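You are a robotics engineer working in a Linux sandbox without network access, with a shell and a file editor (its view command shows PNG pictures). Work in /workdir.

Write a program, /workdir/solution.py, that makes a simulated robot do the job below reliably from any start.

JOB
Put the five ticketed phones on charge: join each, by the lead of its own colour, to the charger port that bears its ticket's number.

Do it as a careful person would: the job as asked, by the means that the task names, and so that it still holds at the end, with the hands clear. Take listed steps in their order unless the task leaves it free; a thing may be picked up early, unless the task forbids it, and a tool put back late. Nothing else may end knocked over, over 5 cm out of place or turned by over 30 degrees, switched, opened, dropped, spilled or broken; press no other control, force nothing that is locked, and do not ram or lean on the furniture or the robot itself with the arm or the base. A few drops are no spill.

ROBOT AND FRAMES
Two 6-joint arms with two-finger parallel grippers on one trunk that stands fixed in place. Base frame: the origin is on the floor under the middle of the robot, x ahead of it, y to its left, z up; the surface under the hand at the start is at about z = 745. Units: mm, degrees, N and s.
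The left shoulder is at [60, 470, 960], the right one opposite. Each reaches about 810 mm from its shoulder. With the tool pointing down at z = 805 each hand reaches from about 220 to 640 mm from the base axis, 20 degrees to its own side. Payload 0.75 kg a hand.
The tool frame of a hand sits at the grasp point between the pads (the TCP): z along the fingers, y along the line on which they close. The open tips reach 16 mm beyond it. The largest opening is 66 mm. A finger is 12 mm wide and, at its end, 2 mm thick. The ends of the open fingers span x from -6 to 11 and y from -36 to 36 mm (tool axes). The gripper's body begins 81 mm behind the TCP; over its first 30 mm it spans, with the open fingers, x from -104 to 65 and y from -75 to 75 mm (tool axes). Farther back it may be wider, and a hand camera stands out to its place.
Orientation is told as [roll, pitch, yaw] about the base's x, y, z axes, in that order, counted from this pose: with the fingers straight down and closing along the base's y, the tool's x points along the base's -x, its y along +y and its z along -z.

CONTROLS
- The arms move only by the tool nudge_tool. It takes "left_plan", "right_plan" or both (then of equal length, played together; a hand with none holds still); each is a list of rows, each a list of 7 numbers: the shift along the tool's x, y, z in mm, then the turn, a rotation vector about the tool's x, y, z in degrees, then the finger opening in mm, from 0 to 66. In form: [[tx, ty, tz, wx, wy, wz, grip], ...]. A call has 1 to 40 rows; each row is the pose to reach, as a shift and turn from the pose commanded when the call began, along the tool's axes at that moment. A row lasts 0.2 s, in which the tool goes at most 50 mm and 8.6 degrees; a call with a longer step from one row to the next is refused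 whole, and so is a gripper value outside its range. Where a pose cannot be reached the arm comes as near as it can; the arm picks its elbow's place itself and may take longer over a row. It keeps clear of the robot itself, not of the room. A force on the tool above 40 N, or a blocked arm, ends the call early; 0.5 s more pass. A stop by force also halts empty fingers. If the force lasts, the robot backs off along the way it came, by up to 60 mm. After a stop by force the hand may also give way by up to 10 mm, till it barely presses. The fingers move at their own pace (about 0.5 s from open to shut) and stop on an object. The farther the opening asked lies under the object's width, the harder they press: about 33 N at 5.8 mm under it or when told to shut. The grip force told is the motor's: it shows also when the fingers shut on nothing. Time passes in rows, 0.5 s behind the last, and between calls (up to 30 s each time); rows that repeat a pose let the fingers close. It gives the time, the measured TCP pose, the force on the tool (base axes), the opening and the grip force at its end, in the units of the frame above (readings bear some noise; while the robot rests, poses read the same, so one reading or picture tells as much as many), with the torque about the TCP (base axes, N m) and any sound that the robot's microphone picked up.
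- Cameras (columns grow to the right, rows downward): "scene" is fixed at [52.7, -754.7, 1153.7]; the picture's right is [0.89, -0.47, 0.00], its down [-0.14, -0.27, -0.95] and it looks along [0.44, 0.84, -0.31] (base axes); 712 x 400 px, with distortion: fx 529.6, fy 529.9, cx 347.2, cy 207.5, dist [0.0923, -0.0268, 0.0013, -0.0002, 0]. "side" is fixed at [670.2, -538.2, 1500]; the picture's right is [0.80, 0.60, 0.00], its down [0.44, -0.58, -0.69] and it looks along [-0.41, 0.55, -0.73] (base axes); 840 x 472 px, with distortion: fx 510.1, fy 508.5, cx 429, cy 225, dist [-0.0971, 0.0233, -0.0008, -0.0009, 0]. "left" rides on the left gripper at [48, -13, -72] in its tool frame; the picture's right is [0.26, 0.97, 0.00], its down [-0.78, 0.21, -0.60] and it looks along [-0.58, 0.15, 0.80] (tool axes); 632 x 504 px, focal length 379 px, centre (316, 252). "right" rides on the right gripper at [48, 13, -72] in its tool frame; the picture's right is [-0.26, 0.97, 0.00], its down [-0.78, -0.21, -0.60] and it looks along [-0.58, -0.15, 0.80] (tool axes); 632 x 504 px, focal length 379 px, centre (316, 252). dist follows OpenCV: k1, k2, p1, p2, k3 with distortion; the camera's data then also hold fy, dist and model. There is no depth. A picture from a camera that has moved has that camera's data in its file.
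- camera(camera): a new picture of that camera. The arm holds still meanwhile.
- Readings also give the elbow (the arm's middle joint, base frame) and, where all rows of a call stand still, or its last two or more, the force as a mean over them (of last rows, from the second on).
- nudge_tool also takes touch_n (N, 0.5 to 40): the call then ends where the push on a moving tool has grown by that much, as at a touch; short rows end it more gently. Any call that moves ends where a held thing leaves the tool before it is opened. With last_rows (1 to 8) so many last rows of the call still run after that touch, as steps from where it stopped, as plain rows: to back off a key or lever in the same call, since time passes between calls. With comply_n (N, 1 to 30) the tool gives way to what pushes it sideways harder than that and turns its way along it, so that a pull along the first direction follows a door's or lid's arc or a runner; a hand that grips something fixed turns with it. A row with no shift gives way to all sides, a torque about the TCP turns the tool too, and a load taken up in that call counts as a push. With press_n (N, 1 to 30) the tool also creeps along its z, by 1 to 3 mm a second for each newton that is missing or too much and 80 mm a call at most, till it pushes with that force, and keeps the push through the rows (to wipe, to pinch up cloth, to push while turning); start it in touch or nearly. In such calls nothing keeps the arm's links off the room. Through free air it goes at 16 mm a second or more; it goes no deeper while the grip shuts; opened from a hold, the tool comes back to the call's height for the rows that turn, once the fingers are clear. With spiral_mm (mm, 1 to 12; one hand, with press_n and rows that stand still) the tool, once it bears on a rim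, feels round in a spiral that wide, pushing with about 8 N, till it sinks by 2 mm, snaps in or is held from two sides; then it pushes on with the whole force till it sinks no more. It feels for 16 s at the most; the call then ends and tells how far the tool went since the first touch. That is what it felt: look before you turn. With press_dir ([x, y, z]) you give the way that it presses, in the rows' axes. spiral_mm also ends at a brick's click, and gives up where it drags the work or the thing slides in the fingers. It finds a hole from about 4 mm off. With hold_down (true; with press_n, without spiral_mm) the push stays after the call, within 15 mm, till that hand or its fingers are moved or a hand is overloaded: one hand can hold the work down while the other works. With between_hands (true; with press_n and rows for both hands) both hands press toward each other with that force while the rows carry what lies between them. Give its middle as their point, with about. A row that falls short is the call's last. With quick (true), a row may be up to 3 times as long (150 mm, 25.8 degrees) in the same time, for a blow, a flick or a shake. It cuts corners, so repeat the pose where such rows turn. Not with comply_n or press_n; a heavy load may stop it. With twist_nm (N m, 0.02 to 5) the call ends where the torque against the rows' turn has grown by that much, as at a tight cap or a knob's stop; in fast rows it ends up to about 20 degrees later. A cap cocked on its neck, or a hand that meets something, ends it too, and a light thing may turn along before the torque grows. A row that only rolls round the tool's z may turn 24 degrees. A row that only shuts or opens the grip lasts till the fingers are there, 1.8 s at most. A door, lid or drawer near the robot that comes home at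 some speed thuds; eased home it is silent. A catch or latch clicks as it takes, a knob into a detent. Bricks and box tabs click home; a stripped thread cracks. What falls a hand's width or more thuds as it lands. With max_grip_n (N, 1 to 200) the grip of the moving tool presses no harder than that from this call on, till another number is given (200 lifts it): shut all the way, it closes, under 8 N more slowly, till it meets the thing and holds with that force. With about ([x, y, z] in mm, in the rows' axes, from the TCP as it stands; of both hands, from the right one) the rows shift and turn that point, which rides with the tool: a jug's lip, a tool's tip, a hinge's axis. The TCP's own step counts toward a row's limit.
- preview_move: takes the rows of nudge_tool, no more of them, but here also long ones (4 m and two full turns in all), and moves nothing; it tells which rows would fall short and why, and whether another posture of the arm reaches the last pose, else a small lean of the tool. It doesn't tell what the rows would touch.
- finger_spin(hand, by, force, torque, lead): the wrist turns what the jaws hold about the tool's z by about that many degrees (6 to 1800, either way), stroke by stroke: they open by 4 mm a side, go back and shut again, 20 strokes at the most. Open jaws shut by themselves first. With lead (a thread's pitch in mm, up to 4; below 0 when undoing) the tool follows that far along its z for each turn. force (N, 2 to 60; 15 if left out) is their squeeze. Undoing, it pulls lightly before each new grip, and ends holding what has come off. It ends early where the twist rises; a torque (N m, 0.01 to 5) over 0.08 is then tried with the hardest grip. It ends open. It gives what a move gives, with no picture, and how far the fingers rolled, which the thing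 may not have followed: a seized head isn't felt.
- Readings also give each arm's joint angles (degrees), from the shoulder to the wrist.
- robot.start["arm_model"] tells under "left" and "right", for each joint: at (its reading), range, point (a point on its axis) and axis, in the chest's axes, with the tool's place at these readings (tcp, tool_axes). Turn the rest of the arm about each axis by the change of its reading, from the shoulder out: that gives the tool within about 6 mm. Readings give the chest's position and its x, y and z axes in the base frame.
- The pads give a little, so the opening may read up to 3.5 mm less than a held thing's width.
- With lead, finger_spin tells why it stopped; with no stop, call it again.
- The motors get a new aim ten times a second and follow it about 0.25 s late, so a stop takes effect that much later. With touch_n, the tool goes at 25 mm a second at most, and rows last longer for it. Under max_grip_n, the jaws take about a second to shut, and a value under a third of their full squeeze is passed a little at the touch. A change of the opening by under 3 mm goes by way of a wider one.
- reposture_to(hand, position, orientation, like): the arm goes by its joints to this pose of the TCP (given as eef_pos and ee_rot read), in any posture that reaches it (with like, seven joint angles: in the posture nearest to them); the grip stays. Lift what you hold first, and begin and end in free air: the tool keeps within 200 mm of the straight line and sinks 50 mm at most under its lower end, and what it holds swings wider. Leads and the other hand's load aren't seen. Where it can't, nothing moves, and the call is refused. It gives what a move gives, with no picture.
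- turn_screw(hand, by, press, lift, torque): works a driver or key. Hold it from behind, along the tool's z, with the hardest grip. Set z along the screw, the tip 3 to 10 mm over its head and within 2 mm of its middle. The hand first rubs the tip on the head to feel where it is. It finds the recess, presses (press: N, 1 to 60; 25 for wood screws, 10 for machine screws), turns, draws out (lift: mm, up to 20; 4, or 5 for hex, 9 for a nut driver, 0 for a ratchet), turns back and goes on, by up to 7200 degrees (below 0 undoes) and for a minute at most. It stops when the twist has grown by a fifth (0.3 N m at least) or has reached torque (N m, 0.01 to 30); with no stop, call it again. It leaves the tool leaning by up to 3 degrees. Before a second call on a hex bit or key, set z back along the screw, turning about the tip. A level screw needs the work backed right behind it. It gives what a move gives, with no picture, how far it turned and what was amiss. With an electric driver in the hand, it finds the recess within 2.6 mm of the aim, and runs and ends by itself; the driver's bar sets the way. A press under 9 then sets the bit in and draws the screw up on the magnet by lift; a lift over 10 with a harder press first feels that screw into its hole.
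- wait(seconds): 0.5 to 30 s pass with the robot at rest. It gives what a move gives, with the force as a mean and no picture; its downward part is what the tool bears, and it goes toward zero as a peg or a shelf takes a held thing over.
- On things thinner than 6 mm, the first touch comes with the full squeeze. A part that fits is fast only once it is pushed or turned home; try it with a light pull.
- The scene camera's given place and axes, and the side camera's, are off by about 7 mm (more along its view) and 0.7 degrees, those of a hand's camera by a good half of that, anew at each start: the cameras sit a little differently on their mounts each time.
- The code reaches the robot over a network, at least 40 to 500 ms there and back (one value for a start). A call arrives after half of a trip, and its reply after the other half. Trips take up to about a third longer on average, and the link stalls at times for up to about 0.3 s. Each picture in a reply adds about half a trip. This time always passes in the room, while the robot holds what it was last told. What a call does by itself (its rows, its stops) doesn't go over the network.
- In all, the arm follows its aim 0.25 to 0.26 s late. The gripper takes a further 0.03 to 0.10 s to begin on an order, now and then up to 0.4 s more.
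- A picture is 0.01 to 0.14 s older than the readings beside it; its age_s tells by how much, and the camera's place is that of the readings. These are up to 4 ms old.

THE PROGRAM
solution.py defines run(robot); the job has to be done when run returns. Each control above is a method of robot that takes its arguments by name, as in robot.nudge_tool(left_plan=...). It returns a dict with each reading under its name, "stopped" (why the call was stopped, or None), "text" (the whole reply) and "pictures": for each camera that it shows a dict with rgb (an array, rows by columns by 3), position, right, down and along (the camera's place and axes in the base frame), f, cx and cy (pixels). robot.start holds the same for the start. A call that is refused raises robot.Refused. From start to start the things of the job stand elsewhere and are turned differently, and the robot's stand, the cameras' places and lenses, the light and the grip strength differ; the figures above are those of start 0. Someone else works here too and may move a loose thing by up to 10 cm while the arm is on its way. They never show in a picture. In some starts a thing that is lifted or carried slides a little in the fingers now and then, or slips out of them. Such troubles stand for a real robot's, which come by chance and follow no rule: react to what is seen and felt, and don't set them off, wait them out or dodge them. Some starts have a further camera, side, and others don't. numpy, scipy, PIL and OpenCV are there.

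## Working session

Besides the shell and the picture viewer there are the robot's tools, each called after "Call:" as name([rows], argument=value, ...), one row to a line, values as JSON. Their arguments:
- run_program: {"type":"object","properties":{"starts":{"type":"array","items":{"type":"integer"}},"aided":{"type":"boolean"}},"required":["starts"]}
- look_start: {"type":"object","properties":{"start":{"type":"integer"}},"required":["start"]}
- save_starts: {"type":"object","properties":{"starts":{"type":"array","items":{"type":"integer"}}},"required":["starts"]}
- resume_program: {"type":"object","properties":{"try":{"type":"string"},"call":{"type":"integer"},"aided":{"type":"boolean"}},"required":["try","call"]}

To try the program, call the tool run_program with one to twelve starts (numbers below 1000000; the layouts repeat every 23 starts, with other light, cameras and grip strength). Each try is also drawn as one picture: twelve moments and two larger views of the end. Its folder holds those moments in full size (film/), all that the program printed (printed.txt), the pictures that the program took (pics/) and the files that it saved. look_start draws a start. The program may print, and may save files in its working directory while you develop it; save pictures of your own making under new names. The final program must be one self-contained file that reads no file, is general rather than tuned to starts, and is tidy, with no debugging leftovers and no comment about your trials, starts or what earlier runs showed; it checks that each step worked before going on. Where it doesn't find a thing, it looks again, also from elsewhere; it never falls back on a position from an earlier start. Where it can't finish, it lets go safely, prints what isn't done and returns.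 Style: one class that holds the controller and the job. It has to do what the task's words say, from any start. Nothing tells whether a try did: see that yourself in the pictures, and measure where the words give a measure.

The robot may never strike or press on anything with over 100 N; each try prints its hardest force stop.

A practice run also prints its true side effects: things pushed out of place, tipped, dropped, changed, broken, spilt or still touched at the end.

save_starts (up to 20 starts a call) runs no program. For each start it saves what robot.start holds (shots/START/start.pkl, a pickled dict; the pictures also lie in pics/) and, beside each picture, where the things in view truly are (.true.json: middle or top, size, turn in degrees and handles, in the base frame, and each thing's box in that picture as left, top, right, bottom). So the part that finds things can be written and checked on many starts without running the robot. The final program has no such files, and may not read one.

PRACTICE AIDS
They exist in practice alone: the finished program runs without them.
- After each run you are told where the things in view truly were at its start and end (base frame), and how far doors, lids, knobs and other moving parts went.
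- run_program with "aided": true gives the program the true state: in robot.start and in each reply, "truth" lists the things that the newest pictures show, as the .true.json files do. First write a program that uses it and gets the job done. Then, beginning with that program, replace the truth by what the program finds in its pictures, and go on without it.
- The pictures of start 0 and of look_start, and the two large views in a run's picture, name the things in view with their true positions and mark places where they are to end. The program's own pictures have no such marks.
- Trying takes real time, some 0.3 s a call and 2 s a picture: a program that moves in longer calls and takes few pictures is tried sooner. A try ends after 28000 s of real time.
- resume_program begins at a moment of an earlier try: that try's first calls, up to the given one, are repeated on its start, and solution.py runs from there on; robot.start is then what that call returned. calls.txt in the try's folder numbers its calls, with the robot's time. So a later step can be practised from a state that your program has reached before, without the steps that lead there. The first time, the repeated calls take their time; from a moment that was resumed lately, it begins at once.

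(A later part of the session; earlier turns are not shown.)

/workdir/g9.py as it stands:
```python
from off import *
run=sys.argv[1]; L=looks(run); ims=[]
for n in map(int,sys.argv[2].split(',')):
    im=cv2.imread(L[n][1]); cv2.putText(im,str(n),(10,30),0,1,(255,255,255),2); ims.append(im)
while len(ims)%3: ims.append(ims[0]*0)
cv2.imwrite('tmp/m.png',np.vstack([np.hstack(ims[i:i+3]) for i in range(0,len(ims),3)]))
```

View /workdir/tmp/m.png

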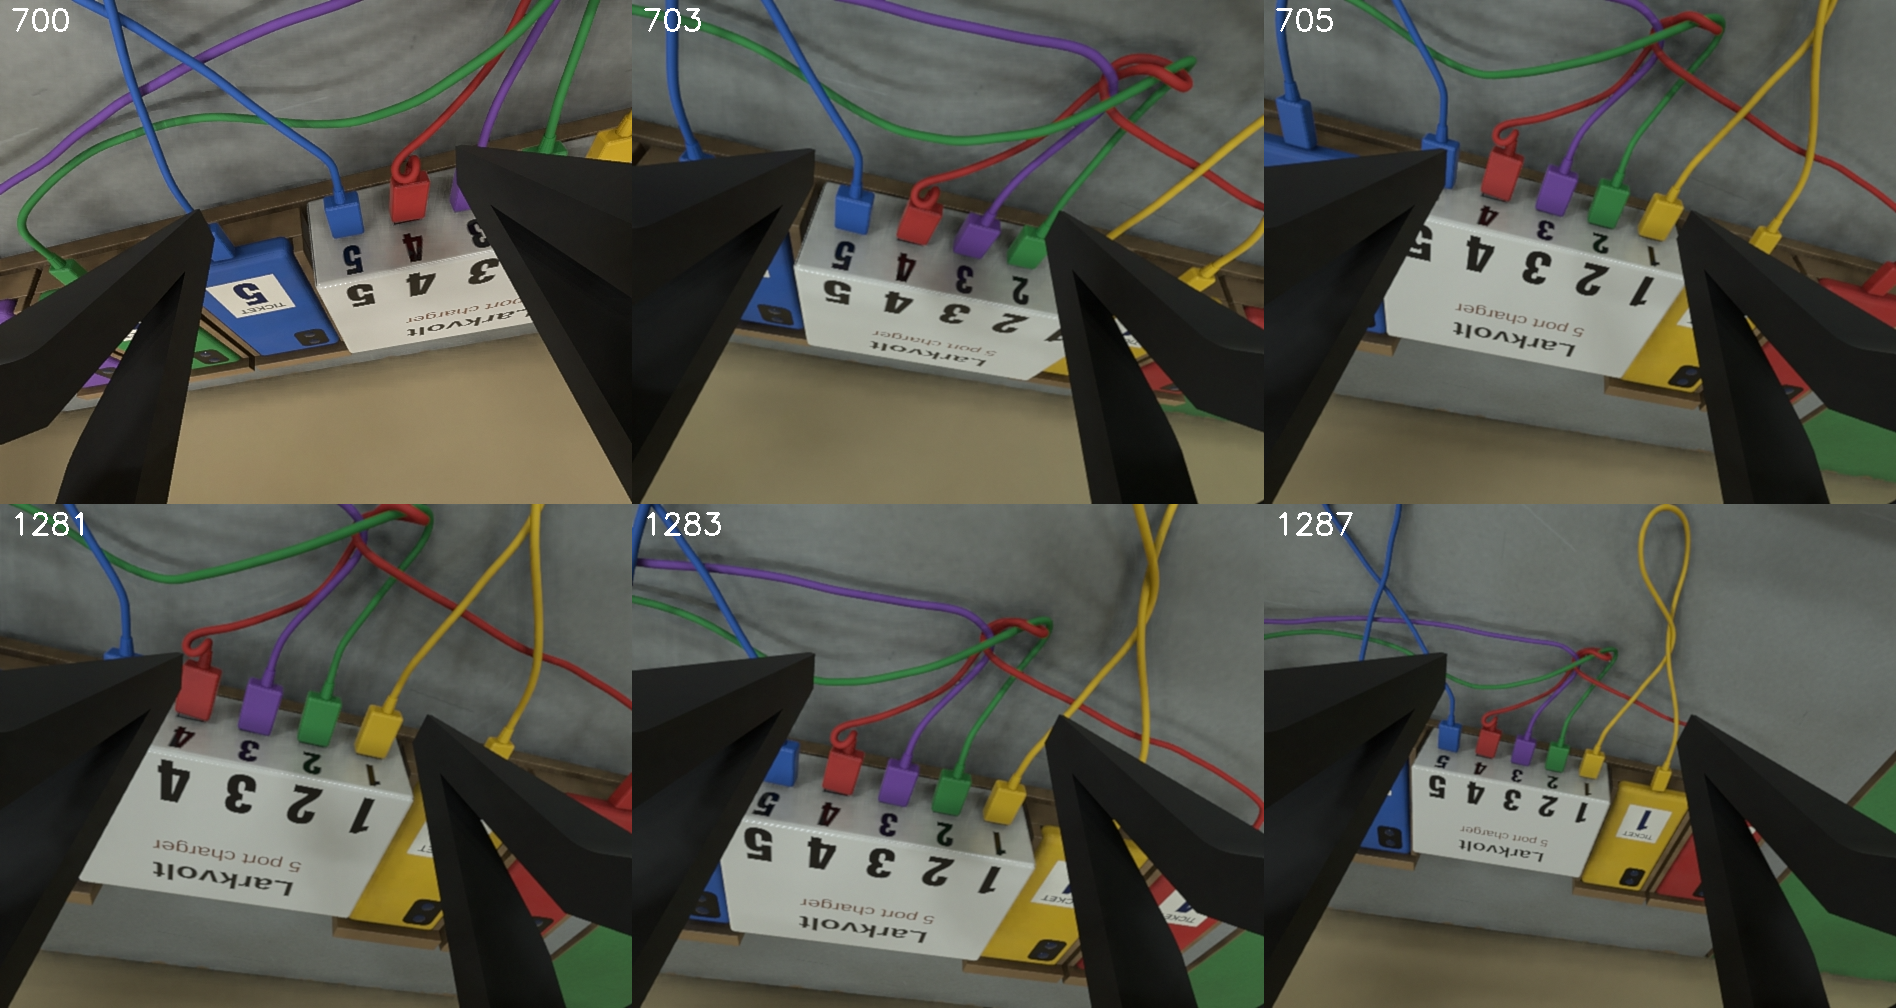

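```bash
cd /workdir && sed -n '118,226p;328,348p' runs/024_start29/notes.txt | grep -v " tip \|trim to" | cut -c1-190; python g9.py 024_start29 $(sed -n '227,400p' runs/024_start29/notes.txt | grep -o "#[0-9]* look" | tr -d '#look ' | sed -n '1p;3p;5p;12p;13p;14p' | paste -sd,)
```

```text
  #76 look l 54 [ 0. -0.  0.] [-0.2  0.3  0.4]
   fit small red [-37.5 -33.    3.6] [-0.6  2.2  3.7] q 0.85 m 1.00 looks 1 cpu 0.3
 found small red [-37.5 -33.    3.6] [-0.6  2.2  3.7] TRUE [-38.4 -31.6   4. ] yaw 9.0 tilt 90 z[0. 8.]
   covers []
 leg left direct cost 0.3 grip 0.3 [-15.3   0.   16.9] [  0. -25.   0.] 26.251336378585776 behind 12.5 draw 25 body cpu 0.4
  #77 l t152 [-80.4 -36.1  74.9] [  0.4 -24.7   3. ] want [1121   83 1243] miss [ 25 -32  17  33  39 -65] F [-0.5 -0.6  1.9] w 39.9 j5 55 
  #78 look l 46 [-0.1 -0.  -0. ] [ 0.1 -0.1 -0.2]
   approach [-37.7 -31.6   3.9] [-0.2 -0.1  8.1] TRUE [-38.4 -31.6   4. ] yaw 9.0 tilt 90 z[0. 8.] goal [-52.8 -33.7  20.8] [ -0.  -25.    8.1]
 grip 1 -> 0.0 25.8 F [-0.2 -1.1  0.9]
  #80 l t157 [-54.7 -33.9  37.3] [  0.3 -24.5   7.3] want [-223  760 -775] miss [  2  -6  23  51  -7 -91] F [-3.2  3.4  1.1] w 0.0 j5 56 
  #81 l t159 [-52.8 -34.1  35.8] [  0.  -24.7   8.2] want [-17  43 -51] miss [  7   7 -15 -14  16  74] F [-4.2  3.5  1.5] w 0.0 j5 56 
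   settled 0.2 above
 grip 26.251336378585776 -> 26.1 0.1 F [-1.4  3.8  0.8]
  #83 l t161 [-52.  -32.5  21.8] [  1.1 -24.4   7.8] want [  38  204 -118] miss [-10 -24  30 -10  -5   4] F [-1.7  3.9  0.6] w 26.1 j5 56 
  #84 l t163 [-51.5 -33.6  20.7] [  1.  -24.4   7.9] want [ 12  25 -30] miss [-12  12 -22   6   8   0] F [-2.2  3.3  0.9] w 26.1 j5 56 
   settled -0.1 above
 grip 0 -> 11.3 33.2 F [-1.1  3.   0.9]
  #86 l t167 [-78.6 -38.3  63.5] [  1.  -24.2   8.3] want [ 231 -706  492] miss [ 20  28 -19  17  30  38] F [-0.3 -1.3 -2.7] w 11.3 j5 59 
  #87 look l 42 [ 0.1  0.  -0. ] [ 0.3  0.1 -0.1]
 held True [-15.6  -0.2  12.8] [  1.8 -32.2  -2.8] [-65.6 -36.   48.9] [-0.4  8.  10.7] TRUE [-62.4 -35.5  47. ] yaw 10.0 tilt 88 z[43. 52.]
    heard 88 ['heard: pop']
  #88 l t173 [-52.4 222.9  66.8] [  1.6 -31.7  -1.8] want [-2432 -3009  6058] miss [-13 -22  49  52  17  33] F [-1.4  0.4  1.2] w 11.3 j5 18 
  #89 l t175 [-43.5 219.1  54.8] [  1.4 -32.3  -2.3] want [ -22  294 -113] miss [-12  -4 -46  84   7 -60] F [-1.2  1.7  1.2] w 11.2 j5 16 
  #90 look l 56 [ 0.1  0.1 -0.1] [ 0.4 -0.5  0.6]
 held True [-16.6  -0.1  13.7] [  1.8 -38.5  -2.7] [-28.3 218.6  38.9] [-0.2  6.3  0.2] TRUE [-24.3 218.8  39. ] yaw -1.0 tilt 96 z[34. 45.]
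  #91 l t178 [-36.6 219.1  52.6] [  1.6 -38.4  -2.5] want [ 75 104 221] miss [  9  14   2 -26 -12  48] F [0.3 0.2 1.5] w 11.2 j5 17 
  #92 look l 40 [-0.  -0.1 -0. ] [-0.6  0.3 -0. ]
 held True [-16.1  -0.1  13.4] [  2.1 -39.1  -3.1] [-19.9 219.3  39.8] [-0.3  0.7  0.2] TRUE [-15.3 219.8  40. ] yaw -1.0 tilt 102 z[33. 47.]
  #93 l t180 [-27.7 220.6  55.1] [  1.6 -39.4  -2.2] want [ -53   63 -109] miss [  -3   -9   10 -146   34  113] F [-0.4 -0.2  1.4] w 11.2 j5 17 
  #94 l t182 [-26.8 220.   51.9] [  1.7 -39.2  -2.3] want [ -9  61 -64] miss [  6   2  25 -11  -7   8] F [-2.3  0.3  2.2] w 11.2 j5 17 
  #95 l t183 [-26.  219.9  51.7] [  1.3 -39.1  -1.6] want [-12   1 -30] miss [  3   9  10  45 -12  -6] F [-2.5  0.9  0.6] w 11.2 j5 17 
  #96 l t184 [-25.7 219.7  52.1] [  0.9 -39.   -0.9] want [ -9  -9 -19] miss [  8   7   0  93  -1 -40] F [-3.1 -0.6 -2. ] w 11.3 j5 17 
  #97 l t185 [-24.8 219.   52.9] [  0.6 -39.3  -0.8] want [ -8  -8 -15] miss [  2   3  13 -82 -15  79] F [-5.6  1.9 -2.2] w 11.2 j5 17 
  #98 l t186 [-24.6 219.   52.9] [  0.5 -39.3  -0.8] want [-9 -6  2] miss [  3   5   1 -25 -12  19] F [-6.7  1.6 -1.8] w 11.2 j5 17 
  #99 l t188 [-25.1 220.3  52.6] [  0.9 -39.3  -1.1] want [-8 -8  4] miss [  5   5  12 -11  17 -11] F [ 1.9 -2.5 -3.2] w 11.2 j5 17 
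  #100 l t189 [-24.6 219.3  53.9] [  0.8 -39.1  -1.3] want [  2  -2 -12] miss [  -6  -14  -11  125  -27 -150] F [-6.1 -2.3 -1.1] w 11.2 j5 17 
 FEED left small red [0. 0.] from [-2.2 -0.5  0.5] to [-0.1 -0.4  0.6] no False calls 9
  #110 look l 20 [-0.  0.  0.] [ 0.1 -0.1  0.2]
 held True [-18.8  -0.2  12.9] [  3.2 -36.8  -3.3] [ -3.2 219.2  41.8] [-1.8 -2.5  0.9] TRUE [ -2.2 219.   40. ] yaw 0.0 tilt 101 z[33. 47.]
  #111 l t203 [-36.9 219.   52.5] [  2.7 -36.9  -2.7] want [ 108 -137  143] miss [ -4  21 -27 -13  -9  51] F [ 2.7 -1.5 -2.4] w 11.2 j5 18 
  #112 look l 35 [0. 0. 0.] [ 0.2 -0.  -0.2]
 held True [-20.   -0.2  12.9] [  3.3 -37.5  -3.2] [-17.1 219.   39.4] [-0.5  0.6  0.1] TRUE [-17.3 218.8  38. ] yaw -1.0 tilt 99 z[32. 45.]
  #113 l t205 [-33.8 219.2  54. ] [  2.7 -37.3  -2.6] want [-46  40 -80] miss [ 26 -35  46 -45   9  23] F [-1.   1.6  0.2] w 11.2 j5 18 
  #114 l t206 [-28.9 219.6  53.9] [  2.5 -37.5  -2.1] want [-32  54 -67] miss [ -9  -4 -20  37  -2 -40] F [-0.6  0.5  0.3] w 11.2 j5 18 
  #115 l t208 [-27.8 220.   52. ] [  2.8 -37.4  -2.6] want [ -5  22 -17] miss [-12  15  -4 -23 -15 -26] F [-1.8  1.1  0.9] w 11.2 j5 18 
  #116 l t209 [-28.6 220.2  51.8] [  2.6 -37.5  -2.2] want [  5 -18  11] miss [  5  15  13 -89   9 131] F [ 2.3 -2.  -2.4] w 11.2 j5 18 
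  #117 l t210 [-28.7 218.9  52.8] [  2.5 -37.5  -2.1] want [  2 -11  -2] miss [ 13   1 -13  81   8 -65] F [-0.5  0.7 -2.9] w 11.2 j5 18 
  #118 l t211 [-27.8 219.1  53.2] [  2.7 -37.7  -2.4] want [-11   0  -1] miss [  7   3  -2 -60   6  29] F [ 1.3  1.  -2.7] w 11.2 j5 18 
  #119 l t213 [-28.6 220.5  52.4] [  2.4 -37.6  -2. ] want [-3 -2 10] miss [-15  -4  15 -17 -25  40] F [ 2.1 -2.2 -3. ] w 11.2 j5 18 
  #120 l t214 [-28.4 220.   53.4] [  2.3 -37.5  -1.9] want [ 5 -1 -8] miss [ -3 -12  -2  65   1 -59] F [ 0.  -0.2 -3.3] w 11.2 j5 18 
    heard 127 ['heard: snap']
 FEED left small red [0. 0.] from [-2.2  0.3  0.5] to [ 5.2 -0.4  1.5] SNAP True calls 8
 grip 27.2 -> 27.2 0.1 F [-0.5  0.4 -0.9]
  #130 l t228 [-44.6 217.  110.3] [  2.2 -37.8  -1.2] want [  235 -1097   372] miss [  0  28 -44  62  14 -40] F [ 2.  -1.2 -1.4] w 27.2 j5 22 
CK 130 t228 INSPECT
  #131 l t232 [-73.6 -31.4 149.4] [ 0.5 -5.3 -0.2] want [ 1512  3722 -8473] miss [ 48 -69 147 -55 -60  32] F [-3.   3.3 -0.9] w 65.9 j5 84 
  #132 look l 78 [-0. -0. -0.] [0.3 0.5 0. ]
   seat large red (np.float64(-1.0), None) TRUE [-10.4 133.9   7. ] yaw -57.0 tilt 72 z[-3. 17.]
  #133 l t234 [-54.2 -28.8 118.3] [-0.4 -5.9  1. ] want [-128  414 -140] miss [-40 -47  34 -48 -74  58] F [0.6 0.1 0.7] w 65.9 j5 80 
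  #134 look l 72 [-0. -0.  0.] [0.1 0.2 0.1]
   seat large red (np.float64(-1.0), None) TRUE [-10.4 133.9   7. ] yaw -57.0 tilt 72 z[-3. 17.]
  #135 l t237 [-86.3 -30.1 105.1] [  0.2 -20.1  -0.5] want [  657 -1212  2794] miss [  8 -34  63 -13 -25 -21] F [ 2.6 -4.1  0.5] w 65.9 j5 58 
  #136 look l 66 [ 0. -0. -0.] [ 0.  -0.2 -0.2]
   seat large red (np.float64(-1.0), None) TRUE [-10.4 133.9   7. ] yaw -57.0 tilt 72 z[-3. 17.]
  #137 l t241 [-99.5 218.2 230.3] [-0.3 -0.8  0.3] want [-2696 -3462  3007] miss [  8  11 -20 -15 -76  39] F [ 2.5 -1.5 -0.8] w 65.9 j5 72 
  #138 look l 81 [ 0.  0. -0.] [ 0.   0.  -0.3]
   phone red [ -0.5 220.   40. ] [0. 0. 0.] [0. 0. 0.]
  #139 l t244 [-71.7 217.8 147.4] [ 0.2 -4.7 -0.2] want [-117  745  568] miss [40 35  1 -9  2 21] F [-0.5  0.1  0.6] w 65.9 j5 56 
  #140 look l 42 [0. 0. 0.] [ 0.  -0.2 -0. ]
   phone red [  0. 220.  40.] [0. 0. 0.] [0. 0. 0.]
   seat small red (np.float64(1.0), np.float64(1.116711046813889)) TRUE [ -0.3 219.2  39. ] yaw 1.0 tilt 92 z[35. 44.]
INSPECTED ['large purple', 'small purple', 'large green', 'small green', 'large blue', 'small blue', 'large yellow', 'small yellow', 'large red']
TRIED small red True t244
  #191 l t344 [-34.1 171.3  68.8] [ -0.6 -24.7 -59.2] want [-529  113 1431] miss [-14  48  13  69  23 -91] F [0.5 0.2 1.4] w 39.0 j5 27 
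  #192 look l 71 [ 0.  -0.1 -0. ] [-0.1 -0.7  0.2]
   approach [-10.6 134.3   4.4] [ -0.4  17.7 -57.5] TRUE [-10.4 133.9   7. ] yaw -57.0 tilt 72 z[-3. 17.] goal [-20.3 149.5  22.5] [  0.  -25.  -57.5]
 grip 1 -> 0.1 25.7 F [-0.1  0.1  0.8]
  #194 l t349 [-23.  147.8  37.5] [  0.2 -24.5 -58.4] want [ 232  678 -482] miss [  39  -25   -4 -114   58   59] F [-2.6  2.   1.2] w 0.1 j5 24 
  #195 l t350 [-19.3 149.4  33. ] [ -0.1 -24.7 -57.4] want [-30  82 -60] miss [-12   5  13  83 -43 -31] F [-2.6  0.4  1.3] w 0.1 j5 23 
   settled -0.3 above
 grip 24.784720195730394 -> 23.3 0.1 F [-13.1   4.9  10.3]
  #197 l t353 [-23.2 145.8  32.1] [ -0.8 -24.2 -57.8] want [-57 166 -97] miss [  41 -149   73   41   32  -42] F [-23.9  10.4  22.7] w 23.0 j5 24 
   settled 9.5 above
SETBACK large red RuntimeError('the fingers came down on something')
   recover left
    STOPPED 198 stopped in row 1 (left hand): the force on the tool passed its limit at 43 N (the readings are from after the stop); the commanded pose is now the measured one
  #199 l t359 [-196.   315.1  214. ] [-0.1  0.  -0.1] want [ -594 -4767  2412] miss [ -7 -13  42  13 -34 -21] F [ 1.5 -1.2  0.3] w 31.1 j5 66 
   recover right
CK 199 t359 PHONES
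  #200 l t361 [-101.1  220.4  229.5] [ 0.1 -0.2 -0.1] want [  787  2185 -2918] miss [ -6  14 -10 -20 -19  -7] F [-2.  2.  0.] w 66.0 j5 73 
  #201 look l 76 [-0. -0.  0.] [-0.1  0.1 -0.2]
   phone red [  0. 220.  40.] [0. 0. 0.] [0. 0. 0.]
```

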